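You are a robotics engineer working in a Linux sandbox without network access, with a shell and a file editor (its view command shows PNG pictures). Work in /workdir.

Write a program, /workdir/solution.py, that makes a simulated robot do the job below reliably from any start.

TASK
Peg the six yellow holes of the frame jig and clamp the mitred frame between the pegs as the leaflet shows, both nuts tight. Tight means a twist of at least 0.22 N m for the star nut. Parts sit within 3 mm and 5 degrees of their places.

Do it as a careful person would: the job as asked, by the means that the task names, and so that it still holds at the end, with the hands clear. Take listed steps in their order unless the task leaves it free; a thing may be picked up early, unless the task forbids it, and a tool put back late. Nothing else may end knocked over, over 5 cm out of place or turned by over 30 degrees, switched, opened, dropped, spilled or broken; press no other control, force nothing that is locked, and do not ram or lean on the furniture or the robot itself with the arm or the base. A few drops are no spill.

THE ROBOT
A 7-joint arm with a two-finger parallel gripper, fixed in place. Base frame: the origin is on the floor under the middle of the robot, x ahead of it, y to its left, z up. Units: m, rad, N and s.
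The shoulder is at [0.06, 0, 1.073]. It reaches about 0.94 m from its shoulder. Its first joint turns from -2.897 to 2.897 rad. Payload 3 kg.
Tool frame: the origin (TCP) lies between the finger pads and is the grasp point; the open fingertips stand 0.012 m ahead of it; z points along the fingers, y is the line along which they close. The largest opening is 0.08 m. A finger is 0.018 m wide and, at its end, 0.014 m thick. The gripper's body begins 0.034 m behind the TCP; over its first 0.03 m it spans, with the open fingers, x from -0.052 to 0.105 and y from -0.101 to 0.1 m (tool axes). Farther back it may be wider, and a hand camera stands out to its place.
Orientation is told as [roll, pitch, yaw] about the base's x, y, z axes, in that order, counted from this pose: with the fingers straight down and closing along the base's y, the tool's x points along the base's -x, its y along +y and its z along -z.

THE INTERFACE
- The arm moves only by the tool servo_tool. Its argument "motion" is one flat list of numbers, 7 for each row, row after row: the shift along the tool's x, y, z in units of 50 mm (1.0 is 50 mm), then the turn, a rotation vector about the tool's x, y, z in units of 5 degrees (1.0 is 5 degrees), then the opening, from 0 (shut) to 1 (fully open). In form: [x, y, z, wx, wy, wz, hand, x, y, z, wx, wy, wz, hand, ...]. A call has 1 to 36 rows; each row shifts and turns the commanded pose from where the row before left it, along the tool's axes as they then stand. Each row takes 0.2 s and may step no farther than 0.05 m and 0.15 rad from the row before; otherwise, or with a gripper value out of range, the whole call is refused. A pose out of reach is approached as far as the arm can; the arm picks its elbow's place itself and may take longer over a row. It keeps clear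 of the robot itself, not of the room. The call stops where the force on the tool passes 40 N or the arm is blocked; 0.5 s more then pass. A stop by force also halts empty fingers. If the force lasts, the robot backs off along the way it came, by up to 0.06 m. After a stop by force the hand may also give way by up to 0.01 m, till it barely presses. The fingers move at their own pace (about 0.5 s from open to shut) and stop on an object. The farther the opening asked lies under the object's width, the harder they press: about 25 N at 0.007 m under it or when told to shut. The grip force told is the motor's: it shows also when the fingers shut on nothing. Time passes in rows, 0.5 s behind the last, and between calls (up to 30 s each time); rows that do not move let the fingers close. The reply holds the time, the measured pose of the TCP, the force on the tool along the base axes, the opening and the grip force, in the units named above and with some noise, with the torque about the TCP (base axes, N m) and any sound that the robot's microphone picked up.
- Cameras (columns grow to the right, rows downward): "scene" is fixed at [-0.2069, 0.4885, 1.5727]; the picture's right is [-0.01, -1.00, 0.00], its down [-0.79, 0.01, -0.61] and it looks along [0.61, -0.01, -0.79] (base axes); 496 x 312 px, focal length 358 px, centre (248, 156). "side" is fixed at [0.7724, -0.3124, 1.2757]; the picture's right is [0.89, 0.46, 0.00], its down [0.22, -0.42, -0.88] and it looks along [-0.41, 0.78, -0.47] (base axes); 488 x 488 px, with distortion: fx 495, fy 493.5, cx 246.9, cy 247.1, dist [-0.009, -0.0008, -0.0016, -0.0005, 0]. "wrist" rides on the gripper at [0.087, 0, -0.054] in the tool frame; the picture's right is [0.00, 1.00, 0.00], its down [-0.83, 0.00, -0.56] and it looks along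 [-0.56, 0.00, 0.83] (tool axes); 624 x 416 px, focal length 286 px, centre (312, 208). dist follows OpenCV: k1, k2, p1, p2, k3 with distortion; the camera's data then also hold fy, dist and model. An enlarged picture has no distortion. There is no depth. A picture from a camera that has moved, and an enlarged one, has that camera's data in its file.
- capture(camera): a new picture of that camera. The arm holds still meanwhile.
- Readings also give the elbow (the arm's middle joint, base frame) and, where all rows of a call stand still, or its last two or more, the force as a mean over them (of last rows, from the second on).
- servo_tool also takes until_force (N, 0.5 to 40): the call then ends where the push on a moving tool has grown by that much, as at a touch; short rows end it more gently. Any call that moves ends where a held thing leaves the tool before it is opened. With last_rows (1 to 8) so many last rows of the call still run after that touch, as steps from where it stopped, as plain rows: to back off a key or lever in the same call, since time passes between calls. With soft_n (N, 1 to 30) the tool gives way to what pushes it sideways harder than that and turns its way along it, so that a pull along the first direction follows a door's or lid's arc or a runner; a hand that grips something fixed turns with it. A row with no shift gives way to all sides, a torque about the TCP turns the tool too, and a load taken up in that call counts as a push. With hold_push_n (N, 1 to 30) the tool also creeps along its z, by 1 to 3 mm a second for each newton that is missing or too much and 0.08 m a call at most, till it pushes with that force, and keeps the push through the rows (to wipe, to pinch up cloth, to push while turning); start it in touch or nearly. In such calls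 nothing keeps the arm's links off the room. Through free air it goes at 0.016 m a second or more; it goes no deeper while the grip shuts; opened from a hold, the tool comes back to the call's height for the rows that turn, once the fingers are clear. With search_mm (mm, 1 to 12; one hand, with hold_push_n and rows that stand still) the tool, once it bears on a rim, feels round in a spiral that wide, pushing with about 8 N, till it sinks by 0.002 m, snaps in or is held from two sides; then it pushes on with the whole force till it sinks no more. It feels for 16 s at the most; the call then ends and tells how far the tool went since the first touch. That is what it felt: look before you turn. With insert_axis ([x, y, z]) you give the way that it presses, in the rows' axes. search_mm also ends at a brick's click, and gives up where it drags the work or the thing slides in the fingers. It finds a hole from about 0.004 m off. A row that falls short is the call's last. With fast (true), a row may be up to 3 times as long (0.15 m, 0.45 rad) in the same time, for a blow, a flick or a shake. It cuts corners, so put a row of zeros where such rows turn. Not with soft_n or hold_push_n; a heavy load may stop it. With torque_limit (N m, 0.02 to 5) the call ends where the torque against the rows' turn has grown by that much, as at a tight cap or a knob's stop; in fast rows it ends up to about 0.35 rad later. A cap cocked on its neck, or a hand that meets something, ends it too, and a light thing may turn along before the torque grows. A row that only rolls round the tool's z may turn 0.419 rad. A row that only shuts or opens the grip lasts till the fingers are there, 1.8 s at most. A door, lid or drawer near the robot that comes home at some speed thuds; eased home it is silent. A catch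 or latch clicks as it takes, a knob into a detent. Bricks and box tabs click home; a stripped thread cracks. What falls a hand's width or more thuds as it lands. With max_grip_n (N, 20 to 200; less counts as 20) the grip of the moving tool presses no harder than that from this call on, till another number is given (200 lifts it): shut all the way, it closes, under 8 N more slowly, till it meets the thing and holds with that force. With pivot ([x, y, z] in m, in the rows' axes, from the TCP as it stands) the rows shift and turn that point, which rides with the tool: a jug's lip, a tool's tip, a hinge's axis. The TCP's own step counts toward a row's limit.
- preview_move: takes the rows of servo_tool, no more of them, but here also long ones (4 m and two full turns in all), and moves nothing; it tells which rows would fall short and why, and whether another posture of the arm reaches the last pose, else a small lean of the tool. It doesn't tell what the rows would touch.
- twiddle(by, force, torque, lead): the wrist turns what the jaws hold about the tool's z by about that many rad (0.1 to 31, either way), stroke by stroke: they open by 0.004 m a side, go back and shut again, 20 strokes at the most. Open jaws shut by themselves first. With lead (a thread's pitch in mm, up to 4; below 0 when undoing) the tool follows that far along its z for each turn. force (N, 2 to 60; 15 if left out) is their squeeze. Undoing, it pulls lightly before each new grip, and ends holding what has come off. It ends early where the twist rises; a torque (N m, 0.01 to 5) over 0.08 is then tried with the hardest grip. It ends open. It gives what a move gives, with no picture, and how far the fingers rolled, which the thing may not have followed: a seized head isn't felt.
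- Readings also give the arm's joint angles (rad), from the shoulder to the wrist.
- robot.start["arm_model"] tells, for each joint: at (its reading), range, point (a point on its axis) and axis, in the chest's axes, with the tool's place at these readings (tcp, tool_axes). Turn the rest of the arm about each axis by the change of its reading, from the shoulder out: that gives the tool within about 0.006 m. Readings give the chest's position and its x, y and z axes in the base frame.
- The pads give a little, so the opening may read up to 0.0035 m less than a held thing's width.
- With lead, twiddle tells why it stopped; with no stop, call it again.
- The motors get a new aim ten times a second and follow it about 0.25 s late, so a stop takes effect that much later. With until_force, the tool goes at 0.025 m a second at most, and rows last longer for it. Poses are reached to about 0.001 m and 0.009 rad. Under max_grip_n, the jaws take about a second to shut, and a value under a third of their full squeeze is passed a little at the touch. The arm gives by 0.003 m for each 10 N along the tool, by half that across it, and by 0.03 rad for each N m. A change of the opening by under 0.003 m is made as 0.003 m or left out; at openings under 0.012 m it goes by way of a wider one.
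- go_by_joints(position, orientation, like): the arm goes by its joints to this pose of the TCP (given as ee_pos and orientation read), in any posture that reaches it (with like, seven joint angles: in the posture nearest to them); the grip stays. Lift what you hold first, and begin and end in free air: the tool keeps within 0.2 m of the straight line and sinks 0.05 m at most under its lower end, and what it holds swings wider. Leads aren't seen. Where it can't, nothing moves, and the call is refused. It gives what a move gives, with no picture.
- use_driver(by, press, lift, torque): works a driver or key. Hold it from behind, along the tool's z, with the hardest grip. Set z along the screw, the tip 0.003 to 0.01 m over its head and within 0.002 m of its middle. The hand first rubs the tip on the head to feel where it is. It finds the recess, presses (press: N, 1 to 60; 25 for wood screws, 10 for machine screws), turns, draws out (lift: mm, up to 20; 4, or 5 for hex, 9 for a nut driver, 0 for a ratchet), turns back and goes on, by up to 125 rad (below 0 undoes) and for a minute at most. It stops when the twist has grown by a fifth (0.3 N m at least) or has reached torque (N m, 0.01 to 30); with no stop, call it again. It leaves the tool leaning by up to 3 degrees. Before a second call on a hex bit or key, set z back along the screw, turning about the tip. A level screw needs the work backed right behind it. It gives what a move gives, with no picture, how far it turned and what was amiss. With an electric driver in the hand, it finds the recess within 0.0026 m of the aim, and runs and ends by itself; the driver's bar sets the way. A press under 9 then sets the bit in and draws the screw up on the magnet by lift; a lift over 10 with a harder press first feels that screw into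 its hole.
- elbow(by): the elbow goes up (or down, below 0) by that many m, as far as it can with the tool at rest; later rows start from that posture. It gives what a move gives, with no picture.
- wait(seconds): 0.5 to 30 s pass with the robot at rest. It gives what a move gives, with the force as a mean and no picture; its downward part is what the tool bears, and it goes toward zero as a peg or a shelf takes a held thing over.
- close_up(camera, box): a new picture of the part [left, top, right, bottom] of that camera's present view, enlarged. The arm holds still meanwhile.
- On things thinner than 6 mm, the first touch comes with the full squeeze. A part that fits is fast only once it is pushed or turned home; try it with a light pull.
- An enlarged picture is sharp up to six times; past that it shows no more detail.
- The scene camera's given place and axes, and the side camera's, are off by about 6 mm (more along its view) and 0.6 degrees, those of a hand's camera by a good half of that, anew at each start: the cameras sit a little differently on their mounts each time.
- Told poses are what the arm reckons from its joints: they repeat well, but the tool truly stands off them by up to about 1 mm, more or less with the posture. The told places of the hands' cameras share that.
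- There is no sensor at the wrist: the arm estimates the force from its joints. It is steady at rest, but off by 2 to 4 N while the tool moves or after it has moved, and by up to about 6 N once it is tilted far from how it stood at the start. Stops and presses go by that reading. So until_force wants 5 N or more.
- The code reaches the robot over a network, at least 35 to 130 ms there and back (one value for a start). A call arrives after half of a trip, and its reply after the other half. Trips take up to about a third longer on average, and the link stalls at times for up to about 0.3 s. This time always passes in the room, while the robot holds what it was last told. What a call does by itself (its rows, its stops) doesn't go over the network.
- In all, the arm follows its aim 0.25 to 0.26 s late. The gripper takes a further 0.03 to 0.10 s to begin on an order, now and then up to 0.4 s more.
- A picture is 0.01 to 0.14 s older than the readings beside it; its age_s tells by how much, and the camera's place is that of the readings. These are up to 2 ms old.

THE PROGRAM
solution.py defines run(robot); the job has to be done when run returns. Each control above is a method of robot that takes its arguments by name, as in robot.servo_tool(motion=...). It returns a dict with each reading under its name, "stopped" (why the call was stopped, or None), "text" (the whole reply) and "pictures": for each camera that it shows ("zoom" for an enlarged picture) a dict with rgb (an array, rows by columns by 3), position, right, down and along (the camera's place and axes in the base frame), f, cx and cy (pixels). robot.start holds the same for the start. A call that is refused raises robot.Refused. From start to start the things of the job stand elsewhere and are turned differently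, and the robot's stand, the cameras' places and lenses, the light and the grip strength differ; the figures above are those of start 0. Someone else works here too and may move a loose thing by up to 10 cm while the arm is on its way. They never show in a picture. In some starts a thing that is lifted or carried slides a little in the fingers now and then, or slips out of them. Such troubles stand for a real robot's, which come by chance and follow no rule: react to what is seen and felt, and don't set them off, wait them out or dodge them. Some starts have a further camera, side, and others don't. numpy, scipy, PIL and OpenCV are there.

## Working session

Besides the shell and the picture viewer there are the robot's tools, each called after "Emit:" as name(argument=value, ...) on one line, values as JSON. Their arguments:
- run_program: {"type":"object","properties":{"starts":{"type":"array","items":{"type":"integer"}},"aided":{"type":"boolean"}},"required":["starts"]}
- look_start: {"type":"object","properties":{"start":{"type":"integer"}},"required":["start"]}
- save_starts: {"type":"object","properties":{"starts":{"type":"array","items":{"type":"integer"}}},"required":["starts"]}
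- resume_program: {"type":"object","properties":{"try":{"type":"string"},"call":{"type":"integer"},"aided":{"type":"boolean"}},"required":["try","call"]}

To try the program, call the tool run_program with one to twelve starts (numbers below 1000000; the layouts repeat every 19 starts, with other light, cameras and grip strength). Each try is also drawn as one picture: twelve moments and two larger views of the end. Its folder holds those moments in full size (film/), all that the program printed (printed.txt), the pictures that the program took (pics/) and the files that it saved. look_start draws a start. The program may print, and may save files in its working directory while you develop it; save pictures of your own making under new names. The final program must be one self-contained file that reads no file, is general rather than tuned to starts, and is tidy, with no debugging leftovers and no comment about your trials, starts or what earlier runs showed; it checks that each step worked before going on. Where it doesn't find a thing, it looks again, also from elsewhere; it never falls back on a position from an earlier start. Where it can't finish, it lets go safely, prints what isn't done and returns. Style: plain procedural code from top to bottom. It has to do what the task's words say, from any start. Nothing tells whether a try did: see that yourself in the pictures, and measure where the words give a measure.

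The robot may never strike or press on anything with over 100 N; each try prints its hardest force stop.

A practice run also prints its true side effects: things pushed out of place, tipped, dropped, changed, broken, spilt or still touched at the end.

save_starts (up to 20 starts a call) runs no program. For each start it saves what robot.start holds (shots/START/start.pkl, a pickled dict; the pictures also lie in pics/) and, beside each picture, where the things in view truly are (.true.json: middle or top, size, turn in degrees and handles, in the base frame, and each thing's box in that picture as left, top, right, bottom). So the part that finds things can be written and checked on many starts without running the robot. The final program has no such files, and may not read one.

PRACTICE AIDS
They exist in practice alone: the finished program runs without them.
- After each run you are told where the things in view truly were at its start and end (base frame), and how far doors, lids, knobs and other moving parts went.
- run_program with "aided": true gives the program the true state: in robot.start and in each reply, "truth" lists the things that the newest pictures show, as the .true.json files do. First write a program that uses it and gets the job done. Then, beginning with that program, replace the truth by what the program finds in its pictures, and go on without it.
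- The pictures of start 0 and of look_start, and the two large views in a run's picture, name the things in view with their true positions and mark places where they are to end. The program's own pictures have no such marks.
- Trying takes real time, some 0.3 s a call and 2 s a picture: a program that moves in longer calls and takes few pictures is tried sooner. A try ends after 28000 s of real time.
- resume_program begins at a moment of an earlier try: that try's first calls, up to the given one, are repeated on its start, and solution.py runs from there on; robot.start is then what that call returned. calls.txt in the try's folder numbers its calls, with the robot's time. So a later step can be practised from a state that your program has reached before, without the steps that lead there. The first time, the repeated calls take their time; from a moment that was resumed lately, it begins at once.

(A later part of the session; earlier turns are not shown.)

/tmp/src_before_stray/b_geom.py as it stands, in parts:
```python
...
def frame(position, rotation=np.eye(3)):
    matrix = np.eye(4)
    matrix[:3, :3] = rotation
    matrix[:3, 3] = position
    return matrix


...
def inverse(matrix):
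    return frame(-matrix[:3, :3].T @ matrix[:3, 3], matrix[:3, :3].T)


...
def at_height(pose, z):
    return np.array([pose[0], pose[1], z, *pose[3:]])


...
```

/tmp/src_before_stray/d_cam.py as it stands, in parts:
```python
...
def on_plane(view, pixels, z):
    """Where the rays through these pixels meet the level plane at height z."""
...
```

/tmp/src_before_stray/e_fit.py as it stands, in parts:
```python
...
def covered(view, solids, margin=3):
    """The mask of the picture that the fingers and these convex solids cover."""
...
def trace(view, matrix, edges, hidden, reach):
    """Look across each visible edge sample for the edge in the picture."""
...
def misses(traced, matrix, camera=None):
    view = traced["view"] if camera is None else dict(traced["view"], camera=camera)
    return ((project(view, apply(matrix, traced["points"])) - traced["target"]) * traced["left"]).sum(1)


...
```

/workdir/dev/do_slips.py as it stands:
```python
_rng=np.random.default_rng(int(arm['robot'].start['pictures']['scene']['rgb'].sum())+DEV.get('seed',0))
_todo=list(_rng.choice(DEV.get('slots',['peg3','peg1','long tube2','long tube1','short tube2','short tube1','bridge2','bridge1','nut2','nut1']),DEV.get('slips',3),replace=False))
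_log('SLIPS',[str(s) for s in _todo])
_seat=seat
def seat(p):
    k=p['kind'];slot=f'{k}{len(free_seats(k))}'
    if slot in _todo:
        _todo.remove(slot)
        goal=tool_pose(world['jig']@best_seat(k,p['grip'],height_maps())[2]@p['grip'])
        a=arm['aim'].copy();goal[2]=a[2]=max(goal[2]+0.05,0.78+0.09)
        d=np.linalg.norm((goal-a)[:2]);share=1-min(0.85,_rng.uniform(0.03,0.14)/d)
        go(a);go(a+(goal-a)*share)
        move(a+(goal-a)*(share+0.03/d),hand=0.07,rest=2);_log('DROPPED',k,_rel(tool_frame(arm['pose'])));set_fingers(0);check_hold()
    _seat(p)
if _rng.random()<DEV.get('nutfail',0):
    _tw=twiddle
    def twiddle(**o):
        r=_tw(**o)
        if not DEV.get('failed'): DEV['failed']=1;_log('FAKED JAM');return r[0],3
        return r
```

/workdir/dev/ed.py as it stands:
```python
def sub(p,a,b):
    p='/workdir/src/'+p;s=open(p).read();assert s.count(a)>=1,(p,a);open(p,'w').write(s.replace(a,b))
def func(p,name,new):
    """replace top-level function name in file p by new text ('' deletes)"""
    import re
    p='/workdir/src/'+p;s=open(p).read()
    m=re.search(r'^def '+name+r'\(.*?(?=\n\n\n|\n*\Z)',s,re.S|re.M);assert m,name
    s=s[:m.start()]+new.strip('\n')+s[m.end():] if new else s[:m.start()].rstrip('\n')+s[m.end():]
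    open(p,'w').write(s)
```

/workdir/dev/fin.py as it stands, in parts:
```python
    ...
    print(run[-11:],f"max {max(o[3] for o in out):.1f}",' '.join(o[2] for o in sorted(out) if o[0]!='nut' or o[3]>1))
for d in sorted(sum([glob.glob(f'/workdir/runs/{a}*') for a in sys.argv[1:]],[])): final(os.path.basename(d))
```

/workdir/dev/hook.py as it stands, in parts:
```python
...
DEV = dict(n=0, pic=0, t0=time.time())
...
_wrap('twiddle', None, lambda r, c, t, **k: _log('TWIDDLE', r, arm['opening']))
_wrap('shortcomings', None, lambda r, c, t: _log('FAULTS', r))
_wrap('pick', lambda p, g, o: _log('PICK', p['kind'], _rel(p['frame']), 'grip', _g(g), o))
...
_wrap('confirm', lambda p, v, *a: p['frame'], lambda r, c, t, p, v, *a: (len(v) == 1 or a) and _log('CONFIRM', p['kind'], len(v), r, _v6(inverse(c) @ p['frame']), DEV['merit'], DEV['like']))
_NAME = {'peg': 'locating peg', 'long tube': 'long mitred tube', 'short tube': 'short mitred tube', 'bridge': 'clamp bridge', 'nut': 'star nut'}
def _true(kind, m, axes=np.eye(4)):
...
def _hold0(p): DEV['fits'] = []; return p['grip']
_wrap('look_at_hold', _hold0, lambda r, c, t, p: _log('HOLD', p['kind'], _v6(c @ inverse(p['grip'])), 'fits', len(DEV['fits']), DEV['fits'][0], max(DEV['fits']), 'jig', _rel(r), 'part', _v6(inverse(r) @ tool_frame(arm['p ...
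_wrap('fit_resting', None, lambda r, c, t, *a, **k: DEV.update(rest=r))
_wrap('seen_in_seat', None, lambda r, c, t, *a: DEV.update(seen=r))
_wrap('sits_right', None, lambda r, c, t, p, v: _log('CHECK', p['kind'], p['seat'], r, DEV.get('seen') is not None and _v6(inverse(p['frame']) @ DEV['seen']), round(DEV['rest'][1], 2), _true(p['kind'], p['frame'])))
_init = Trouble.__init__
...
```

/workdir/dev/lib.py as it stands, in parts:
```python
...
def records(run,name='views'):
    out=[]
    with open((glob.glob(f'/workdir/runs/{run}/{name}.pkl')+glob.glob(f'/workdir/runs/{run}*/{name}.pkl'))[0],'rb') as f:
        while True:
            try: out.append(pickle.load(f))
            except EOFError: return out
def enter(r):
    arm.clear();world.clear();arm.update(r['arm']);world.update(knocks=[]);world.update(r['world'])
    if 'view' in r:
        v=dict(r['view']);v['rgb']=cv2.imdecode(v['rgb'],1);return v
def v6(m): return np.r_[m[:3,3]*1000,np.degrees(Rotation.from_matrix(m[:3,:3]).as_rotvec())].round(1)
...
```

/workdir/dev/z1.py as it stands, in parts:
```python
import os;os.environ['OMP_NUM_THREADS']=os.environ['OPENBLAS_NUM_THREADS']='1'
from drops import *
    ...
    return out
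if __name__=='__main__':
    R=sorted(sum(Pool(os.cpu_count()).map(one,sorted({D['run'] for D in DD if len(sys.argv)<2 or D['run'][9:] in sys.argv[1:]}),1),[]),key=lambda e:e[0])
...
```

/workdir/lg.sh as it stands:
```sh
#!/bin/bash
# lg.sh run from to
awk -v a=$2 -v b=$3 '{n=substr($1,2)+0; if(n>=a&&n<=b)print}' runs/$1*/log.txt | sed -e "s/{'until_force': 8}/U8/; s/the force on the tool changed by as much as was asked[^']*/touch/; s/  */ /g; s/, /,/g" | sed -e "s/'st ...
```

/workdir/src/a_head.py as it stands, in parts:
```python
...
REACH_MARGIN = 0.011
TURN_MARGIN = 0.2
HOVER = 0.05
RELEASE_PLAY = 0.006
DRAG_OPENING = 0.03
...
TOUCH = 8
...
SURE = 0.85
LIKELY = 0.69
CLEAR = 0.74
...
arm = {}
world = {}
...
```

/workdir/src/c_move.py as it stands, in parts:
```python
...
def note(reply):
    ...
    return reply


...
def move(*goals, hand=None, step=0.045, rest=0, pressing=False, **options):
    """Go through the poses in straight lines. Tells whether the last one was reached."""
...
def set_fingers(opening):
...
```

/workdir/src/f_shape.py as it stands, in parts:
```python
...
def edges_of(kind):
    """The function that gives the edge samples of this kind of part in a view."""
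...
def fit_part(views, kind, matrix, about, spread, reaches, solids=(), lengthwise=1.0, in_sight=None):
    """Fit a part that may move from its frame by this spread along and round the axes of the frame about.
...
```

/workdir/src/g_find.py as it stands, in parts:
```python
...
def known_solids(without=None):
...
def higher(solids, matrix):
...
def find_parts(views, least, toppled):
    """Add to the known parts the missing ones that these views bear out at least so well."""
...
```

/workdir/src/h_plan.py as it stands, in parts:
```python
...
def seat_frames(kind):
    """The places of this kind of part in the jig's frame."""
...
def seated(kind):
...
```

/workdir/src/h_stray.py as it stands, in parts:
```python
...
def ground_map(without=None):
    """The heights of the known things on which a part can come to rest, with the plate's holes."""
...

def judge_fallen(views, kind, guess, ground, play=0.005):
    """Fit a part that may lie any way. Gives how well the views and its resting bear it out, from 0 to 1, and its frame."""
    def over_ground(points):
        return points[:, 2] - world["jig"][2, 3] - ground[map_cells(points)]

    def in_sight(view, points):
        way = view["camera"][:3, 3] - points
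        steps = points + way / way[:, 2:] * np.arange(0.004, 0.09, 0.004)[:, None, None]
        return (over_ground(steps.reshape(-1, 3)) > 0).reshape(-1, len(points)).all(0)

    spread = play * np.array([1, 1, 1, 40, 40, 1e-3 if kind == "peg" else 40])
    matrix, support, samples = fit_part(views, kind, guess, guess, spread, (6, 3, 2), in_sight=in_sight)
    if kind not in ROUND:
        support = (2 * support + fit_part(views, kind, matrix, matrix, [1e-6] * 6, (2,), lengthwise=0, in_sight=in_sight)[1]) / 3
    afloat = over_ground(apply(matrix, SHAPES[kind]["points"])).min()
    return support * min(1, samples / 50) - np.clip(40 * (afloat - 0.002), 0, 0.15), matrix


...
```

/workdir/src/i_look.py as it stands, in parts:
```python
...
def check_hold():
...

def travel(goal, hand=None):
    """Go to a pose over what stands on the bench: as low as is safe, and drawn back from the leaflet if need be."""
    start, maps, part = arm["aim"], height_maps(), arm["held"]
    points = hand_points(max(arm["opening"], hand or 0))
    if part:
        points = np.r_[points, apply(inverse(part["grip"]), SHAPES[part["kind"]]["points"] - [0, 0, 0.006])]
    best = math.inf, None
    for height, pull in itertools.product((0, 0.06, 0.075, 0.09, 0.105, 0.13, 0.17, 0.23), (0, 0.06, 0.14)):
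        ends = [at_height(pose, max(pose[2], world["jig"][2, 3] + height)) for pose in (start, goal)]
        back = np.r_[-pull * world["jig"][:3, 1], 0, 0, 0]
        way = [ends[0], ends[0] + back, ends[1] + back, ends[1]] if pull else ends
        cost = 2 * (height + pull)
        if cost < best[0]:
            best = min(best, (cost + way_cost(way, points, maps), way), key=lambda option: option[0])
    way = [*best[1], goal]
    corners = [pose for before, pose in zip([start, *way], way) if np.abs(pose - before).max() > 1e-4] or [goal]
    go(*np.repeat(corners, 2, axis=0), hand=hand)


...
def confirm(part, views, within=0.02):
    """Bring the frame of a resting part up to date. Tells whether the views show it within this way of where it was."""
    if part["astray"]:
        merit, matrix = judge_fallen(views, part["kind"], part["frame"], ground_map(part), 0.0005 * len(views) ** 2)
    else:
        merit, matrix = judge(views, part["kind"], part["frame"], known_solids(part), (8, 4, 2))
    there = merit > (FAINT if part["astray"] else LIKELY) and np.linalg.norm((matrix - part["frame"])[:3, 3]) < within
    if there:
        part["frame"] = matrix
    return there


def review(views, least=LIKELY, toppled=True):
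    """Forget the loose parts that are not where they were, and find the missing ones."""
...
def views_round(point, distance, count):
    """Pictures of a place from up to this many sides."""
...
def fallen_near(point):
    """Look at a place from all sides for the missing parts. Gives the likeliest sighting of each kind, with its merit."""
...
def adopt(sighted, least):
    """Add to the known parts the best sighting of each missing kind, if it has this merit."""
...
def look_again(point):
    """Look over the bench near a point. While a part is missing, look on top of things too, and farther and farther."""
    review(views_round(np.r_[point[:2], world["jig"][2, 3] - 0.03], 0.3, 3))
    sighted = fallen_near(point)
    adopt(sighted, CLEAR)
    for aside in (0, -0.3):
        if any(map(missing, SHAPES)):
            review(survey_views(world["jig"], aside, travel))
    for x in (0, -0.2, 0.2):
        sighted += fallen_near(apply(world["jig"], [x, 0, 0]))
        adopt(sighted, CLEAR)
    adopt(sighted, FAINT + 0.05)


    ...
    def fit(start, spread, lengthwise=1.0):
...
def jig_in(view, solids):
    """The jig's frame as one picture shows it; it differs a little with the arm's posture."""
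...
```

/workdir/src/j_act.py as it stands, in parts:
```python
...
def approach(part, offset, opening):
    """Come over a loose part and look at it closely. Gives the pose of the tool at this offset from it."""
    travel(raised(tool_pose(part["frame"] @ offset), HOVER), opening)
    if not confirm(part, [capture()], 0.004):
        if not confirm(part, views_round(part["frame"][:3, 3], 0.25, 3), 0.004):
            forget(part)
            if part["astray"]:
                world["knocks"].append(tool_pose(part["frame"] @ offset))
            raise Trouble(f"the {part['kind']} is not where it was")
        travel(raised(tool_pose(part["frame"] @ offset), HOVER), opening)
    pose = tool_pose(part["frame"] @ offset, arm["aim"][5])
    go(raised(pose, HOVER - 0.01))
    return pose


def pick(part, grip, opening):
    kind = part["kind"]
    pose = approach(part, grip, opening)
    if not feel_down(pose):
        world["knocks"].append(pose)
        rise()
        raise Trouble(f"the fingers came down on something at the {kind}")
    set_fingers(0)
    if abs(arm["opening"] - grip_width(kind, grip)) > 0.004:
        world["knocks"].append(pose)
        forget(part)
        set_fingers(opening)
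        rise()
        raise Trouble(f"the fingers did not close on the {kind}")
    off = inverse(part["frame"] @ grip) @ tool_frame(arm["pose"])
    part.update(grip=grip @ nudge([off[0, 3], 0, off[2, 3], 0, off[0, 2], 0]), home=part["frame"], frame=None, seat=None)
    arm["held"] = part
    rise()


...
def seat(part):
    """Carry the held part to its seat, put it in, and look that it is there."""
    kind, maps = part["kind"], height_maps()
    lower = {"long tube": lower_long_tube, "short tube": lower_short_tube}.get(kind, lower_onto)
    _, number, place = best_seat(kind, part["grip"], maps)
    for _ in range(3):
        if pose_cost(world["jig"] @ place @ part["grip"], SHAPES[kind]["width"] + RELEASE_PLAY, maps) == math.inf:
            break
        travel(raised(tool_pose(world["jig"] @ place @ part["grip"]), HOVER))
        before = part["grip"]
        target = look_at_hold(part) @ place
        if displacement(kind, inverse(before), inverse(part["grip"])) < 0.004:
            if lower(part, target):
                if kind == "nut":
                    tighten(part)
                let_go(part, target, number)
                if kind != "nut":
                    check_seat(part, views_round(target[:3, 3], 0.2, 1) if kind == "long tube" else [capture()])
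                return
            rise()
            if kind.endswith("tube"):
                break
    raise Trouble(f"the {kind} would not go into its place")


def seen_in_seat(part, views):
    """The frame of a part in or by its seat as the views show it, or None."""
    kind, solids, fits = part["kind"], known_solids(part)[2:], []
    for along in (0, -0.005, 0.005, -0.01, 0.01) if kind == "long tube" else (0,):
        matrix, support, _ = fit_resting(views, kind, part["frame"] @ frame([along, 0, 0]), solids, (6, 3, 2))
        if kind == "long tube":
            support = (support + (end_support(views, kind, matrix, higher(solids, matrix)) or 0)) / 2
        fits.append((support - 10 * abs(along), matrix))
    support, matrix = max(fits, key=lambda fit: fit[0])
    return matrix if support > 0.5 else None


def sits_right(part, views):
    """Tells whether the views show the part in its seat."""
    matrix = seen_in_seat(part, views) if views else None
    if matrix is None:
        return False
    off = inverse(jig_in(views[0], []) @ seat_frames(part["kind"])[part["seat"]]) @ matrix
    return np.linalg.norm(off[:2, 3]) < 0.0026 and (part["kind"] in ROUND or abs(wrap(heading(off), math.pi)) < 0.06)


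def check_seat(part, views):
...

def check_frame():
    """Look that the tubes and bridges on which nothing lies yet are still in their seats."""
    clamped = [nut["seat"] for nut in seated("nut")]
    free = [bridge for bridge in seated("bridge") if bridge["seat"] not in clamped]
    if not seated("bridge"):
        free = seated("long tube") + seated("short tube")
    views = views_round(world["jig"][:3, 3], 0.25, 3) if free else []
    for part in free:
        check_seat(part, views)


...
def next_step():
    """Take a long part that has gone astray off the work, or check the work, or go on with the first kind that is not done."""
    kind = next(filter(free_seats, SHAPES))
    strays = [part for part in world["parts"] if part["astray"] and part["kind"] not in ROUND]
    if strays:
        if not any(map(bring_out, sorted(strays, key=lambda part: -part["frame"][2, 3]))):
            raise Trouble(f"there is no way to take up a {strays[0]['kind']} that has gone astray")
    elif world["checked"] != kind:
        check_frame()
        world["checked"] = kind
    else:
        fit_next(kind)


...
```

```bash
cd /workdir && for s in 1 9; do n=$(grep -m1 -E "stopped.*(40 N|passed|blocked)" runs/026_start$s/log.txt | cut -d' ' -f1 | tr -d '['); echo start $s n $n;  ./lg.sh "026_start$s/../026_start$s" $((n-7)) $((n+2)) 230 2>/dev/null | head -0; awk -v a=$((n-8)) -v b=$((n+2)) '{n=substr($1,2)+0; if(n>=a&&n<=b)print}' runs/026_start$s/log.txt | sed -e "s/  */ /g; s/, /,/g" | cut -c1-215; done
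```

```text
start 1 n 445
[437 t740] servo 1 [0.6752,0.2626,0.7982] [0.002,-0.002,1.573] F [-0.6,1.0,1.6] T [-0.09,0.0,0.08] o 0.0197 
[438 t742] servo 10 {'until_force': 8} [0.6756,0.2629,0.7594] [0.0,-0.007,1.574] F [-2.9,-1.0,6.6] T [0.21,-0.09,0.04] o 0.0197 
[439 t744] servo 1 [0.6759,0.2628,0.7593] [0.0,-0.007,1.574] F [-1.4,-0.4,3.3] T [0.04,-0.08,-0.02] o 0.0258 
[440 t746] servo 3 [0.6753,0.2625,0.8069] [0.0,-0.007,1.574] F [1.5,-0.6,1.8] T [0.14,0.24,-0.07] o 0.0258 
[440 t747] NEXT long tube real 958
[440 t747] PICK long tube (-3 52.9 9.5 0.1 0 -179.7) grip (0 0 7 0 0 0) 0.036000000000000004
[441 t747] servo 10 [0.5328,0.383,0.8472] [-0.002,0.002,2.36] F [-0.2,-0.2,3.9] T [0.09,0.08,-0.09] o 0.0357 
[442 t750] CONFIRM long tube 1 True (0 0.5 -1.5 0.1 -0.6 0) 0.73 [0. 0.]
[443 t750] servo 1 [0.5329,0.3832,0.835] [0.004,-0.01,2.358] F [-0.3,0.0,3.1] T [-0.04,0.01,0.05] o 0.0357 
[444 t751] servo 10 {'until_force': 8} [0.5333,0.3833,0.796] [0.002,-0.01,2.358] F [0.5,-0.1,1.9] T [0.03,0.11,0.03] o 0.0357 
[445 t754] servo 1 [0.5328,0.3823,0.7957] [0.002,-0.01,2.358] F [0.9,-0.4,1.6] T [-0.01,0.12,0.0] o 0.0197 {'stopped': 'stopped in row 1: the force on the tool passed its limit at 40 N (the readings are from after t
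[446 t754] servo 3 [0.5323,0.382,0.8452] [0.007,-0.014,2.358] F [-0.7,1.0,-0.6] T [-0.09,-0.01,-0.1] o 0.0197 
[446 t756] PUT long tube (175 175 -30 0 0 0)
[447 t756] servo 31 [0.7454,0.3442,0.8076] [-0.002,0.002,-0.782] F [1.0,0.7,1.9] T [-0.03,0.2,0.05] o 0.0197 
start 9 n 309
[301 t520] servo 8 [0.6464,0.0243,0.9629] [0.003,0.351,0.958] F [-1.5,1.5,-0.4] T [-0.27,-0.15,0.01] o 0.0799 
[303 t522] servo 15 [0.6452,0.0397,0.9625] [-0.004,0.351,-0.845] F [-1.2,-0.5,-1.5] T [0.04,-0.15,-0.06] o 0.0799 
[304 t526] CONFIRM bridge 1 True (-0.8 -0.4 -0.1 0 0 -0.2) 0.99 [1. 1.]
[304 t526] REVIEW missing [] 0.2s
[304 t526] NEXT long tube real 652
[304 t526] PICK long tube (-3.2 53.3 9.8 -0.1 -0.2 -179.6) grip (0 0 7 0 0 180) 0.03600000000000002
[305 t526] servo 8 [0.6471,0.0423,0.8481] [-0.003,0.002,-1.569] F [0.0,2.0,-0.1] T [-0.23,0.13,-0.02] o 0.036 
[306 t529] CONFIRM long tube 1 True (-1.7 -0.1 -0.8 0.4 1.3 -0.1) 0.91 [0. 0.]
[307 t529] servo 1 [0.6472,0.0414,0.8384] [-0.012,-0.021,-1.564] F [0.1,1.6,0.5] T [-0.15,-0.06,-0.04] o 0.036 
[308 t530] servo 10 {'until_force': 8} [0.6476,0.0411,0.7979] [-0.01,-0.023,-1.564] F [-1.0,0.6,0.9] T [-0.13,-0.1,-0.09] o 0.036 
[309 t533] servo 1 [0.6464,0.0404,0.7973] [-0.016,-0.023,-1.565] F [-0.5,0.7,0.1] T [-0.1,-0.05,-0.04] o 0.0218 {'stopped': 'stopped in row 1: the force on the tool passed its limit at 40 N (the readings are from af
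[310 t534] servo 3 [0.6459,0.0405,0.8472] [-0.018,-0.023,-1.565] F [-1.3,-0.4,-3.0] T [-0.12,-0.21,-0.24] o 0.0197 
[310 t535] PUT long tube (-150 175 -30 0 0 0)
[311 t535] servo 31 [0.7695,0.1917,0.8087] [0.0,-0.003,1.567] F [-1.2,0.1,-1.5] T [-0.06,-0.14,0.18] o 0.0197 
```

```bash
cd /workdir && python - <<'E'
exec(open('dev/ed.py').read())
sub('h_stray.py','''def judge_fallen(views, kind, guess, ground, play=0.005):''','''def judge_fallen(views, kind, guess, ground):''')
sub('h_stray.py','''    spread = play * np.array([1, 1, 1, 40, 40, 1e-3 if kind == "peg" else 40])
    matrix, support, samples = fit_part(views, kind, guess, guess, spread, (6, 3, 2), in_sight=in_sight)
''','''    about, spread = guess, [0.005] * 3 + [0.2, 0.2, 1e-6 if kind == "peg" else 0.2]
    if len(views) == 1:
        about, spread = frame(guess[:3, 3]), [0.002, 0.002, 0.0001, 1e-6, 1e-6, 1e-6]
    matrix, support, samples = fit_part(views, kind, guess, about, spread, (6, 3, 2), in_sight=in_sight)
''')
sub('i_look.py','ground_map(part), 0.0005 * len(views) ** 2)','ground_map(part))')
sub('i_look.py','''    review(views_round(np.r_[point[:2], world["jig"][2, 3] - 0.03], 0.3, 3))
    sighted = fallen_near(point)
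    adopt(sighted, CLEAR)
''','''    views = views_round(np.r_[point[:2], world["jig"][2, 3] - 0.03], 0.3, 3)
    review(views, SURE)
    sighted = fallen_near(point)
    adopt(sighted, CLEAR)
    find_parts(views, LIKELY, True)
''')
sub('i_look.py','''def travel(goal, hand=None):
    """Go to a pose over what stands on the bench: as low as is safe, and drawn back from the leaflet if need be."""
''','''def unwind():
    """The arm picks its elbow's place itself. If it has wound itself round the shoulder, let it unwind high over the bench."""
    if abs(arm["reply"]["joint angles"][2]) > WOUND_UP:
        robot, start = arm["robot"], arm["robot"].start
        move(at_height(arm["aim"], max(arm["aim"][2], start["ee_pos"][2] - 0.08)))
        move(np.r_[start["ee_pos"], start["orientation"]])
        note(robot.go_by_joints(position=start["ee_pos"], orientation=start["orientation"], like=start["joint angles"]))
        arm["aim"] = arm["pose"].copy()
        check_hold()


def travel(goal, hand=None):
    """Go to a pose over what stands on the bench: as low as is safe, and drawn back from the leaflet if need be."""
    unwind()
''')
sub('a_head.py','''TURN_MARGIN = 0.2
''','''TURN_MARGIN = 0.2
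WOUND_UP = 1.1
''')
func('j_act.py','seen_in_seat','''
def seen_in_seat(part, views):
    """The frame of a part in or by its seat as the views show its upper half, or None.

    A tube whose mitres are both joined shows no ends and cannot slide.
    """
    def upper(_, points):
        return points[:, 2] > part["frame"][2, 3]

    kind, solids, fits = part["kind"], higher(known_solids(part)[2:], part["frame"]), []
    slides = kind == "long tube" and len(seated("short tube")) < 2
    spread = [1e-6 if "tube" in kind and not slides else 0.005, 0.005, 0.0002, 1e-6, 1e-6, 1e-6 if kind == "peg" else 0.3]
    for along in (0, -0.005, 0.005, -0.01, 0.01) if slides else (0,):
        guess = part["frame"] @ frame([along, 0, 0])
        matrix, support, _ = fit_part(views, kind, guess, guess, spread, (6, 3, 2), solids, in_sight=upper)
        if slides:
            support = (support + fit_part(views, kind, matrix, matrix, [1e-6] * 6, (2,), solids, 0, upper)[1]) / 2
        fits.append((support - 10 * abs(along), matrix))
    support, matrix = max(fits, key=lambda fit: fit[0])
    return matrix if support > 0.5 else None
''')
sub('j_act.py','''    set_fingers(0)
    if abs(arm["opening"]''','''    if part["astray"]:
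        move(hand=0, rest=5, soft_n=TOUCH, pressing=True)
        arm["aim"] = arm["pose"].copy()
    set_fingers(0)
    if abs(arm["opening"]''')
sub('j_act.py','''        if not any(map(bring_out, sorted(strays, key=lambda part: -part["frame"][2, 3]))):''',
'''        strays.sort(key=lambda part: -part["frame"][2, 3] - 0.004 * (part["kind"] == "short tube"))
        if not any(map(bring_out, strays)):''')
sub('../dev/hook.py',"round(DEV['rest'][1], 2), _true","DEV['fits'][-2:], _true")
E
cat > dev/z4.py <<'E'
# offline: seat checks on recorded views
import os;os.environ['OMP_NUM_THREADS']=os.environ['OPENBLAS_NUM_THREADS']='1'
from lib import *
from multiprocessing import Pool
cv2.setNumThreads(1)
src=open('/workdir/src/j_act.py').read();import re
exec(re.search(r'^def seen_in_seat.*?(?=\n\n\n)',src,re.S|re.M).group(0).replace('return matrix if support > 0.5 else None','return matrix,support'))
def one(run):
    RR=records(run);out=[];i=0
    while i<len(RR):
        r=RR[i];tag=r['tag'];j=i+1
        multi='check_frame' in tag or 'shortcomings' in tag
        if multi:
            while j<len(RR) and RR[j]['tag']==tag and j-i<3: j+=1
        if (multi and 'check_seat' not in tag) or ('seat' in tag[-3:] and 'look_at_hold' not in tag) or 'check_seat' in tag[-2:] and run<'026':
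            views=[enter(x) for x in RR[i:j]]
            ps=[p for p in world['parts'] if p['seat'] is not None]
            if not multi: ps=[min(ps,key=lambda p:np.linalg.norm(p['frame'][:3,3]-on_plane(views[0],[312,208] if 'views_round' in tag else [312,300],0.8))-0.03*list(SHAPES).index(p['kind']))] if ps else []
            for p in ps:
                m,s=seen_in_seat(p,views);off=inverse(jig_in(views[0],[])@seat_frames(p['kind'])[p['seat']])@m
                out.append((p['kind'],len(views),len(seated('short tube')),round(s,2),round(np.linalg.norm(off[:2,3])*1000,1),run,r['n']))
        i=j
    return out
if __name__=='__main__':
    R=sum(Pool(2).map(one,[os.path.basename(d) for a in sys.argv[1:] for d in sorted(glob.glob(f'/workdir/runs/{a}*'))],1),[])
    for key in sorted({r[:3] for r in R}):
        g=[r for r in R if r[:3]==key];s=np.array([r[3] for r in g]);o=np.array([r[4] for r in g])
        print(key,len(g),'support',np.percentile(s,[0,10,50]).round(2),'off',np.percentile(o,[50,90,100]).round(1),[(r[5][4:],r[6],r[3],r[4]) for r in g if r[3]<0.55 or r[4]>2.4][:4])
E
cd dev; time python z4.py 026 024_start1 024_start2 | sed 's/np.float64//g'
```

```text
('bridge', 1, 2) 24 support [0.96 0.99 0.99] off [0.4 1.2 1.7] []
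('long tube', 1, 0) 44 support [0.74 0.77 0.82] off [0.8 1.9 5.1] [('start18', 129, (0.76), (3.5)), ('start18', 131, (0.8), (3.7)), ('start18', 133, (0.82), (5.1)), ('start18', 135, (0.8), (3.6))]
('long tube', 3, 0) 46 support [0.33 0.79 0.88] off [0.8 1.2 2.9] [('start4', 423, (0.95), (2.9)), ('start9', 343, (0.33), (2.2))]
('long tube', 3, 1) 6 support [0.74 0.79 0.87] off [0.9 1.2 1.3] []
('long tube', 3, 2) 22 support [0.5  0.52 0.78] off [0.5 1.1 1.2] [('start1', 273, (0.54), (0.2)), ('start4', 359, (0.5), (0.4)), ('start4', 539, (0.52), (0.3)), ('start9', 288, (0.5), (0.5))]
('nut', 1, 2) 19 support [0.46 0.62 0.84] off [0.7 1.4 1.7] [('start20', 250, (0.46), (0.9))]
('peg', 1, 0) 96 support [0.   0.83 0.88] off [0.3 0.5 0.9] [('start9', 126, 0.0, (0.3))]
('peg', 3, 0) 186 support [0.84 0.87 0.91] off [0.4 0.6 0.8] []
('peg', 3, 1) 18 support [0.87 0.87 0.9 ] off [0.6 0.9 0.9] []
('peg', 3, 2) 66 support [0.84 0.87 0.91] off [0.4 0.7 1. ] []
('short tube', 1, 1) 21 support [0.59 0.68 0.8 ] off [0.6 1.2 1.5] []
('short tube', 1, 2) 21 support [0.61 0.65 0.81] off [0.7 1.2 1.6] []
('short tube', 3, 1) 3 support [0.77 0.82 1.  ] off [0.2 0.9 1.1] []
('short tube', 3, 2) 22 support [0.7  0.76 0.9 ] off [0.8 1.1 1.3] []
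real	0m19.668s
user	0m36.577s
sys	0m0.917s
```

```bash
cd /workdir/dev && cat > z3.py <<'E'
from lib import *
RR=[r for r in records(sys.argv[1]) if int(sys.argv[2])<=r['n']<=int(sys.argv[3])];ims=[]
views=[enter(r) for r in RR[:3]]
for p in seated('long tube'):
    m=seen_in_seat(p,views);print(v6(inverse(world['jig'])@p['frame']),m is not None and v6(inverse(p['frame'])@m))
    m=p['frame'] if m is None else m
    for v in views:
        e=edges_of(p['kind'])(v,m);e=e[e[:,2]>0]
        t=trace(v,m,e,covered(v,higher(known_solids(p)[2:],m)),2);d=misses(t,m)
        for y in (-1,1):
            k=np.sign(t['points'][:,1])==y
            print('  ',y,k.sum(),'w',t['weight'][k].mean().round(2),'miss',np.percentile(d[k],[10,50,90]).round(1),end=';')
        print(v6(inverse(world['jig'])@jig_in(v,[])))
E
python z3.py 026_start4 359 363; python z3.py 026_start9 288 292
```

```text
[ -0.1 -52.3  10.    0.1   0.1   0. ] [-0.   0.3 -0.2  0.  -0.  -0.1]
   -1 60 w 1.0 miss [-0.3  0.1  0.5];   1 60 w 0.28 miss [-1.8  1.7  2.2];[-0.2 -0.4 -0.6 -0.  -0.   0. ]
   -1 54 w 1.0 miss [-0.3 -0.1  0.1];   1 60 w 0.47 miss [-1.8  1.1  2. ];[-0.6 -0.3 -0.7  0.   0.   0. ]
   -1 55 w 1.0 miss [-0.8 -0.5 -0.1];   1 60 w 0.28 miss [-2.1  1.7  2.1];[-0.3 -0.2 -0.1 -0.1  0.  -0.1]
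[  -0.5   51.8    9.4   -0.    -0.  -179.9] [ 0.  -0.9 -0.4  0.   0.   0.1]
   -1 53 w 1.0 miss [-0.8 -0.4 -0.2];   1 130 w 1.0 miss [-0.2  0.4  1.1];[-0.2 -0.4 -0.6 -0.  -0.   0. ]
   -1 55 w 1.0 miss [-0.7 -0.5 -0.3];   1 127 w 1.0 miss [-0.5 -0.1  0.4];[-0.6 -0.3 -0.7  0.   0.   0. ]
   -1 54 w 1.0 miss [-0.1  0.2  0.4];   1 126 w 1.0 miss [-1.1 -0.7 -0.3];[-0.3 -0.2 -0.1 -0.1  0.  -0.1]
[  0.3  52.4  10.2   0.1   0.2 180. ] [-0.  -0.7 -0.3  0.   0.   0.4]
   -1 53 w 1.0 miss [-0.9 -0.7 -0.4];   1 129 w 1.0 miss [-0.5 -0.1  0.3];[ 0.   0.5 -0.2 -0.1 -0.   0.1]
   -1 52 w 1.0 miss [-1.  -0.8 -0.5];   1 125 w 1.0 miss [-0.7 -0.3  0.1];[-0.5  0.2  0.4 -0.   0.   0.1]
   -1 53 w 1.0 miss [-0.8 -0.4 -0.1];   1 127 w 1.0 miss [-0.5 -0.1  0.3];[ 0.1  0.2  0.1 -0.1 -0.   0.1]
[ -0.4 -51.8   9.7  -0.    0.1  -0. ] False
   -1 56 w 1.0 miss [-1.4 -0.9 -0.5];   1 60 w 1.0 miss [-1.7 -1.5 -1. ];[ 0.   0.5 -0.2 -0.1 -0.   0.1]
   -1 55 w 1.0 miss [-1.3 -0.6 -0. ];   1 60 w 1.0 miss [-1.6 -1.5 -1.2];[-0.5  0.2  0.4 -0.   0.   0.1]
   -1 56 w 1.0 miss [-1.  -0.6 -0.1];   1 59 w 0.78 miss [-2.2 -1.9  1.7];[ 0.1  0.2  0.1 -0.1 -0.   0.1]
```

```bash
cd /workdir && python - <<'E'
exec(open('dev/ed.py').read())
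sub('j_act.py','return matrix if support > 0.5 else None','return matrix if support > FAINT else None')
sub('../dev/z4.py','support > 0.5 else','support > FAINT else')
E
./build.sh "dict(do=open('/workdir/dev/do_slips.py').read(),slips=3,nutfail=0.5)"
```

```text
2008 solution.py
```

Emit:
run_program(starts=[1,4,9,12,15,23], aided=true)

```text
start 1: the program ran to its end; ended at 554 s after 338 calls; force stops 0; side effects: none; picture: runs/028_start1/film.png
truly, at the start (base frame, m): locating peg middle [0.262, 0.382, 0.772], turned -45.0 degrees; locating peg middle [0.296, 0.416, 0.772], turned -45.0 degrees; locating peg middle [0.33, 0.45, 0.772], turned -45.0 degrees; locating peg middle [0.363, 0.484, 0.772], turned -45.0 degrees; locating peg middle [0.397, 0.518, 0.772], turned -45.0 degrees; locating peg middle [0.431, 0.552, 0.772], turned -45.0 degrees; long mitred tube middle [0.363, 0.566, 0.75], turned 46.0 degrees; long mitred tube middle [0.307, 0.606, 0.75], turned -151.0 degrees; short mitred tube middle [0.231, 0.445, 0.75], turned 52.0 degrees; short mitred tube middle [0.168, 0.475, 0.75], turned -127.0 degrees; clamp bridge middle [0.628, 0.485, 0.748], turned -170.0 degrees; clamp bridge middle [0.452, 0.155, 0.748], turned 30.0 degrees; star nut middle [0.564, 0.177, 0.751], turned -161.0 degrees; star nut middle [0.747, 0.25, 0.751], turned -10.0 degrees
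truly, at the end (base frame, m): locating peg middle [0.445, 0.432, 0.788], turned -13.0 degrees; locating peg middle [0.481, 0.254, 0.788], turned -45.0 degrees; locating peg middle [0.552, 0.254, 0.788], turned -45.0 degrees; locating peg middle [0.516, 0.431, 0.788], turned -40.0 degrees; locating peg middle [0.587, 0.361, 0.788], turned -44.0 degrees; locating peg middle [0.41, 0.325, 0.788], turned -44.0 degrees; long mitred tube middle [0.461, 0.306, 0.79], turned 135.0 degrees; long mitred tube middle [0.535, 0.381, 0.79], turned 135.0 degrees; short mitred tube middle [0.406, 0.26, 0.75], turned -24.0 degrees; short mitred tube middle [0.444, 0.398, 0.79], turned -135.0 degrees; clamp bridge middle [0.628, 0.485, 0.748], turned -170.0 degrees; clamp bridge middle [0.452, 0.153, 0.748], turned 33.0 degrees; star nut middle [0.564, 0.177, 0.751], turned -161.0 degrees; star nut middle [0.747, 0.25, 0.751], turned -10.0 degrees; grill rod middle [0.159, 0.548, 0.76], turned 45.0 degrees; pointed upright middle [0.695, 0.044, 0.752], turned -45.0 degrees
truly, parts that move: left fixture clamp lever turns from 0 (shut) to 98 (open) degrees: 98 at the start, 98 to 98 on the way, 98 at the end; left fixture clamp plunger slides from -1 (shut) to 14 (open) mm: 12.1 at the start, 12.1 to 12.1 on the way, 12.1 at the end
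Trying again: the long tube slipped out of the fingers.
Trying again: the short tube slipped out of the fingers.
Trying again: it found no way there; nothing moved.
Trying again: it found no way there; nothing moved.
Trying again: it found no way there; nothing moved.
Trying again: it found no way there; nothing moved.
Trying again: it found no way there; nothing moved.
Trying again: it found no way there; nothing moved.
Trying again: it found no way there; nothing moved.
Trying again: it found no way there; nothing moved.
Trying again: it found no way there; nothing moved.
Trying again: it found no way there; nothing moved.
Trying again: it found no way there; nothing moved.
Trying again: it found no way there; nothing moved.
Trying again: it found no way there; nothing moved.
Trying again: it found no way there; nothing moved.
Not done: it found no way there; nothing moved.

start 4: the program ran to its end; ended at 1071 s after 438 calls; force stops 0; side effects: layup nut1 on the floor; picture: runs/028_start4/film.png
truly, at the start (base frame, m): locating peg middle [0.226, 0.417, 0.772], turned -45.0 degrees; locating peg middle [0.26, 0.451, 0.772], turned -45.0 degrees; locating peg middle [0.294, 0.485, 0.772], turned -45.0 degrees; locating peg middle [0.328, 0.519, 0.772], turned -45.0 degrees; locating peg middle [0.362, 0.553, 0.772], turned -45.0 degrees; locating peg middle [0.396, 0.587, 0.772], turned -45.0 degrees; long mitred tube middle [0.563, 0.541, 0.75], turned 135.0 degrees; long mitred tube middle [0.269, 0.618, 0.75], turned -122.0 degrees; short mitred tube middle [0.297, 0.321, 0.75], turned -81.0 degrees; short mitred tube middle [0.185, 0.517, 0.75], turned 140.0 degrees; clamp bridge middle [0.584, 0.147, 0.748], turned 14.0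 degrees; clamp bridge middle [0.496, 0.188, 0.748], turned -44.0 degrees; star nut middle [0.636, 0.406, 0.751], turned 47.0 degrees; star nut middle [0.648, 0.281, 0.751], turned -17.0 degrees; grill rod middle [0.124, 0.583, 0.76], turned 45.0 degrees; grill rod middle [0.095, 0.612, 0.76], turned 45.0 degrees
truly, at the end (base frame, m): locating peg middle [0.41, 0.467, 0.788], turned -43.0 degrees; locating peg middle [0.516, 0.29, 0.788], turned -44.0 degrees; locating peg middle [0.552, 0.396, 0.788], turned -45.0 degrees; locating peg middle [0.481, 0.467, 0.788], turned -44.0 degrees; locating peg middle [0.375, 0.36, 0.788], turned -45.0 degrees; locating peg middle [0.445, 0.29, 0.788], turned -57.0 degrees; long mitred tube middle [0.499, 0.416, 0.79], turned 135.0 degrees; long mitred tube middle [0.427, 0.341, 0.79], turned -45.0 degrees; short mitred tube middle [0.519, 0.324, 0.79], turned 45.0 degrees; short mitred tube middle [0.408, 0.433, 0.79], turned -135.0 degrees; clamp bridge middle [0.435, 0.407, 0.808], turned 135.0 degrees; clamp bridge middle [0.491, 0.35, 0.808], turned -45.0 degrees; star nut middle [0.636, 0.406, 0.751], turned 47.0 degrees; star nut middle [0.097, 0.275, 0.011], turned 35.0 degrees; grill rod middle [0.124, 0.583, 0.76], turned 45.0 degrees; grill rod middle [0.095, 0.612, 0.76], turned 45.0 degrees
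truly, parts that move: left fixture clamp lever turns from 0 (shut) to 98 (open) degrees: 98 at the start, 98 to 98 on the way, 98 at the end; left fixture clamp plunger slides from -1 (shut) to 14 (open) mm: 12.1 at the start, 12.1 to 12.1 on the way, 12.1 at the end
Trying again: the peg slipped out of the fingers.
Trying again: the short tube slipped out of the fingers.
Trying again: the bridge slipped out of the fingers.
Trying again: the nut did not take the thread.
Trying again: it found no way there; nothing moved.
Trying again: it found no way there; nothing moved.
Trying again: it found no way there; nothing moved.
Trying again: it found no way there; nothing moved.
Trying again: it found no way there; nothing moved.
Trying again: it found no way there; nothing moved.
Trying again: it found no way there; nothing moved.
Trying again: it found no way there; nothing moved.
Trying again: it found no way there; nothing moved.
Trying again: it found no way there; nothing moved.
Trying again: it found no way there; nothing moved.
Trying again: it found no way there; nothing moved.
Trying again: it found no way there; nothing moved.
Not done: it found no way there; nothing moved.

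start 9: the program ran to its end; ended at 1491 s after 465 calls; force stops 0; side effects: none; picture: runs/028_start9/film.png
truly, at the start (base frame, m): locating peg middle [0.455, 0.235, 0.772], turned -90.0 degrees; locating peg middle [0.503, 0.235, 0.772], turned -90.0 degrees; locating peg middle [0.551, 0.235, 0.772], turned -90.0 degrees; locating peg middle [0.599, 0.235, 0.772], turned -90.0 degrees; locating peg middle [0.647, 0.235, 0.772], turned -90.0 degrees; locating peg middle [0.695, 0.235, 0.772], turned -90.0 degrees; long mitred tube middle [0.715, 0.295, 0.75], turned -168.0 degrees; long mitred tube middle [0.647, 0.369, 0.75], turned 2.0 degrees; short mitred tube middle [0.487, 0.307, 0.75], turned -13.0 degrees; short mitred tube middle [0.456, 0.106, 0.75], turned -115.0 degrees; clamp bridge middle [0.433, -0.055, 0.748], turned -20.0 degrees; clamp bridge middle [0.546, -0.183, 0.748], turned -168.0 degrees; star nut middle [0.69, -0.116, 0.751], turned 112.0 degrees; star nut middle [0.66, -0.191, 0.751], turned -111.0 degrees; grill rod middle [0.5, 0.425, 0.76], turned 0.0 degrees; grill rod middle [0.5, 0.465, 0.76], turned 0.0 degrees
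truly, at the end (base frame, m): locating peg middle [0.67, -0.01, 0.788], turned -90.0 degrees; locating peg middle [0.57, -0.06, 0.788], turned -89.0 degrees; locating peg middle [0.62, 0.14, 0.788], turned -89.0 degrees; locating peg middle [0.67, 0.09, 0.788], turned -90.0 degrees; locating peg middle [0.52, -0.01, 0.788], turned -89.0 degrees; locating peg middle [0.52, 0.09, 0.788], turned -86.0 degrees; long mitred tube middle [0.648, 0.041, 0.79], turned 90.0 degrees; long mitred tube middle [0.542, 0.04, 0.79], turned -90.0 degrees; short mitred tube middle [0.596, -0.036, 0.79], turned 0.0 degrees; short mitred tube middle [0.595, 0.117, 0.79], turned -180.0 degrees; clamp bridge middle [0.595, 0.001, 0.808], turned -90.0 degrees; clamp bridge middle [0.595, 0.08, 0.808], turned 90.0 degrees; star nut middle [0.595, 0.0, 0.827], turned 39.0 degrees; star nut middle [0.595, 0.08, 0.827], turned 49.0 degrees; leaflet middle [0.893, -0.057, 0.873], turned -103.0 degrees; pointed upright middle [0.523, -0.31, 0.752], turned -90.0 degrees
truly, parts that move: left fixture clamp lever turns from 0 (shut) to 98 (open) degrees: 98 at the start, 98 to 98 on the way, 98 at the end; left fixture clamp plunger slides from -1 (shut) to 14 (open) mm: 12.1 at the start, 12.1 to 12.1 on the way, 12.1 at the end
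Trying again: the peg slipped out of the fingers.
Trying again: the long tube slipped out of the fingers.
Trying again: the long tube slipped out of the fingers.
Trying again: the long tube slipped out of the fingers.
Trying again: the bridge slipped out of the fingers.
Trying again: the nut did not take the thread.
The frame is clamped in the jig and both nuts are tight.

start 12: the program ran to its end; ended at 1256 s after 625 calls; force stops 0; side effects: none; picture: runs/028_start12/film.png
truly, at the start (base frame, m): locating peg middle [0.191, 0.523, 0.772], turned -45.0 degrees; locating peg middle [0.225, 0.557, 0.772], turned -45.0 degrees; locating peg middle [0.259, 0.591, 0.772], turned -45.0 degrees; locating peg middle [0.293, 0.625, 0.772], turned -45.0 degrees; locating peg middle [0.327, 0.659, 0.772], turned -45.0 degrees; locating peg middle [0.361, 0.693, 0.772], turned -45.0 degrees; long mitred tube middle [0.273, 0.775, 0.75], turned -103.0 degrees; long mitred tube middle [0.428, 0.704, 0.75], turned -52.0 degrees; short mitred tube middle [0.136, 0.616, 0.75], turned 46.0 degrees; short mitred tube middle [0.095, 0.645, 0.75], turned 43.0 degrees; clamp bridge middle [0.563, 0.287, 0.748], turned 37.0 degrees; clamp bridge middle [0.349, 0.297, 0.748], turned -154.0 degrees; star nut middle [0.625, 0.445, 0.751], turned -50.0 degrees; star nut middle [0.629, 0.348, 0.751], turned 152.0 degrees; grill rod middle [0.088, 0.689, 0.76], turned 45.0 degrees; grill rod middle [0.06, 0.718, 0.76], turned 45.0 degrees
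truly, at the end (base frame, m): locating peg middle [0.516, 0.502, 0.788], turned -45.0 degrees; locating peg middle [0.375, 0.573, 0.788], turned -45.0 degrees; locating peg middle [0.41, 0.396, 0.788], turned -55.0 degrees; locating peg middle [0.481, 0.396, 0.788], turned -22.0 degrees; locating peg middle [0.446, 0.573, 0.788], turned -46.0 degrees; locating peg middle [0.339, 0.467, 0.788], turned -46.0 degrees; long mitred tube middle [0.464, 0.522, 0.79], turned 135.0 degrees; long mitred tube middle [0.391, 0.447, 0.79], turned -45.0 degrees; short mitred tube middle [0.482, 0.431, 0.79], turned 45.0 degrees; short mitred tube middle [0.372, 0.539, 0.79], turned -135.0 degrees; clamp bridge middle [0.455, 0.456, 0.808], turned 136.0 degrees; clamp bridge middle [0.399, 0.513, 0.808], turned 135.0 degrees; star nut middle [0.456, 0.456, 0.827], turned -96.0 degrees; star nut middle [0.627, 0.365, 0.751], turned -23.0 degrees; leaflet middle [0.709, 0.691, 0.873], turned -41.0 degrees; pointed upright middle [0.624, 0.186, 0.752], turned -45.0 degrees
truly, parts that move: left fixture clamp lever turns from 0 (shut) to 98 (open) degrees: 98 at the start, 98 to 98 on the way, 98 at the end; left fixture clamp plunger slides from -1 (shut) to 14 (open) mm: 12.1 at the start, 12.1 to 12.1 on the way, 12.1 at the end
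Trying again: the short tube slipped out of the fingers.
Trying again: the long tube is not in its place.
Trying again: the long tube is not in its place.
Trying again: the long tube is not where it was.
Trying again: the short tube slipped out of the fingers.
Trying again: the short tube is not where it was.
Trying again: the nut slipped out of the fingers.
Trying again: there is no way to grip a nut.
Trying again: there is no way to grip a nut.
Trying again: there is no way to grip a nut.
Trying again: there is no way to grip a nut.
Trying again: there is no way to grip a nut.
Trying again: there is no way to grip a nut.
Trying again: there is no way to grip a nut.
Trying again: there is no way to grip a nut.
Not done: 1 of 2 nuts are seen in place.

start 15: the program ran to its end; ended at 772 s after 455 calls; force stops 0; side effects: none; picture: runs/028_start15/film.png
truly, at the start (base frame, m): locating peg middle [0.156, 0.417, 0.772], turned -45.0 degrees; locating peg middle [0.19, 0.451, 0.772], turned -45.0 degrees; locating peg middle [0.223, 0.485, 0.772], turned -45.0 degrees; locating peg middle [0.257, 0.519, 0.772], turned -45.0 degrees; locating peg middle [0.291, 0.553, 0.772], turned -45.0 degrees; locating peg middle [0.325, 0.587, 0.772], turned -45.0 degrees; long mitred tube middle [0.243, 0.574, 0.75], turned 48.0 degrees; long mitred tube middle [0.183, 0.654, 0.75], turned -126.0 degrees; short mitred tube middle [0.267, 0.322, 0.75], turned -34.0 degrees; short mitred tube middle [0.369, 0.699, 0.75], turned 157.0 degrees; clamp bridge middle [0.393, 0.151, 0.748], turned 45.0 degrees; clamp bridge middle [0.724, 0.234, 0.748], turned -137.0 degrees; star nut middle [0.474, 0.214, 0.751], turned -139.0 degrees; star nut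 middle [0.572, 0.242, 0.751], turned -171.0 degrees; pointed upright middle [0.589, 0.08, 0.752], turned -45.0 degrees; left fixture clamp lever middle [0.676, -0.047, 0.892], turned to 98.0 degrees (shut 0.0, open 98.0)
truly, at the end (base frame, m): locating peg middle [0.375, 0.29, 0.788], turned -44.0 degrees; locating peg middle [0.481, 0.396, 0.788], turned -45.0 degrees; locating peg middle [0.304, 0.361, 0.788], turned -44.0 degrees; locating peg middle [0.339, 0.467, 0.788], turned -29.0 degrees; locating peg middle [0.446, 0.29, 0.788], turned -44.0 degrees; locating peg middle [0.41, 0.467, 0.788], turned -11.0 degrees; long mitred tube middle [0.43, 0.416, 0.79], turned 135.0 degrees; long mitred tube middle [0.355, 0.341, 0.79], turned -45.0 degrees; short mitred tube middle [0.447, 0.324, 0.79], turned 45.0 degrees; short mitred tube middle [0.338, 0.433, 0.79], turned -135.0 degrees; clamp bridge middle [0.421, 0.351, 0.808], turned -45.0 degrees; clamp bridge middle [0.364, 0.406, 0.808], turned -45.0 degrees; star nut middle [0.474, 0.214, 0.751], turned -139.0 degrees; star nut middle [0.446, 0.341, 0.811], turned -151.0 degrees; leaflet middle [0.634, 0.528, 0.873], turned -44.0 degrees; pointed upright middle [0.589, 0.08, 0.752], turned -45.0 degrees
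truly, parts that move: left fixture clamp lever turns from 0 (shut) to 98 (open) degrees: 98 at the start, 98 to 98 on the way, 98 at the end; left fixture clamp plunger slides from -1 (shut) to 14 (open) mm: 12.1 at the start, 12.1 to 12.1 on the way, 12.1 at the end
Trying again: the long tube slipped out of the fingers.
Trying again: the bridge slipped out of the fingers.
Trying again: the nut slipped out of the fingers.
Trying again: there is no way to grip a nut.
Trying again: there is no way to grip a nut.
Trying again: there is no way to grip a nut.
Trying again: there is no way to grip a nut.
Trying again: there is no way to grip a nut.
Trying again: there is no way to grip a nut.
Not done: 0 of 2 nuts are seen in place.

start 23: the program ran to its end; ended at 525 s after 304 calls; force stops 0; side effects: none; picture: runs/028_start23/film.png
truly, at the start (base frame, m): locating peg middle [0.226, 0.417, 0.772], turned -45.0 degrees; locating peg middle [0.26, 0.451, 0.772], turned -45.0 degrees; locating peg middle [0.294, 0.485, 0.772], turned -45.0 degrees; locating peg middle [0.328, 0.519, 0.772], turned -45.0 degrees; locating peg middle [0.362, 0.553, 0.772], turned -45.0 degrees; locating peg middle [0.396, 0.587, 0.772], turned -45.0 degrees; long mitred tube middle [0.563, 0.541, 0.75], turned 135.0 degrees; long mitred tube middle [0.269, 0.618, 0.75], turned -122.0 degrees; short mitred tube middle [0.297, 0.321, 0.75], turned -81.0 degrees; short mitred tube middle [0.185, 0.517, 0.75], turned 140.0 degrees; clamp bridge middle [0.584, 0.147, 0.748], turned 14.0 degrees; clamp bridge middle [0.496, 0.188, 0.748], turned -44.0 degrees; star nut middle [0.636, 0.406, 0.751], turned 47.0 degrees; star nut middle [0.648, 0.281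, 0.751], turned -17.0 degrees; pointed upright middle [0.659, 0.08, 0.752], turned -45.0 degrees; left fixture clamp lever middle [0.747, -0.047, 0.892], turned to 98.0 degrees (shut 0.0, open 98.0)
truly, at the end (base frame, m): locating peg middle [0.41, 0.467, 0.788], turned -46.0 degrees; locating peg middle [0.446, 0.29, 0.788], turned -61.0 degrees; locating peg middle [0.516, 0.29, 0.788], turned -34.0 degrees; locating peg middle [0.481, 0.467, 0.788], turned -45.0 degrees; locating peg middle [0.375, 0.36, 0.788], turned -44.0 degrees; locating peg middle [0.552, 0.396, 0.788], turned -45.0 degrees; long mitred tube middle [0.5, 0.415, 0.79], turned 135.0 degrees; long mitred tube middle [0.426, 0.341, 0.79], turned -44.0 degrees; short mitred tube middle [0.408, 0.433, 0.79], turned -135.0 degrees; short mitred tube middle [0.489, 0.333, 0.79], turned -29.0 degrees; clamp bridge middle [0.584, 0.147, 0.748], turned 14.0 degrees; clamp bridge middle [0.496, 0.188, 0.748], turned -44.0 degrees; star nut middle [0.636, 0.406, 0.751], turned 47.0 degrees; star nut middle [0.648, 0.281, 0.751], turned -17.0 degrees; leaflet middle [0.738, 0.575, 0.873], turned -48.0 degrees; pointed upright middle [0.659, 0.08, 0.752], turned -45.0 degrees
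truly, parts that move: left fixture clamp lever turns from 0 (shut) to 98 (open) degrees: 98 at the start, 98 to 98 on the way, 98 at the end; left fixture clamp plunger slides from -1 (shut) to 14 (open) mm: 12.1 at the start, 12.1 to 12.1 on the way, 12.1 at the end
Trying again: the peg slipped out of the fingers.
Trying again: the short tube slipped out of the fingers.
Trying again: there is no way to take up a short tube that has gone astray.
Trying again: there is no way to take up a short tube that has gone astray.
Trying again: there is no way to take up a short tube that has gone astray.
Trying again: there is no way to take up a short tube that has gone astray.
Trying again: there is no way to take up a short tube that has gone astray.
Trying again: there is no way to take up a short tube that has gone astray.
Trying again: there is no way to take up a short tube that has gone astray.
Trying again: there is no way to take up a short tube that has gone astray.
Trying again: there is no way to take up a short tube that has gone astray.
Trying again: there is no way to take up a short tube that has gone astray.
Trying again: there is no way to take up a short tube that has gone astray.
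Trying again: there is no way to take up a short tube that has gone astray.
Trying again: there is no way to take up a short tube that has gone astray.
Trying again: there is no way to take up a short tube that has gone astray.
Not done: 1 of 2 short tubes are seen in place; 0 of 2 bridges are seen in place; 0 of 2 nuts are seen in place.
```

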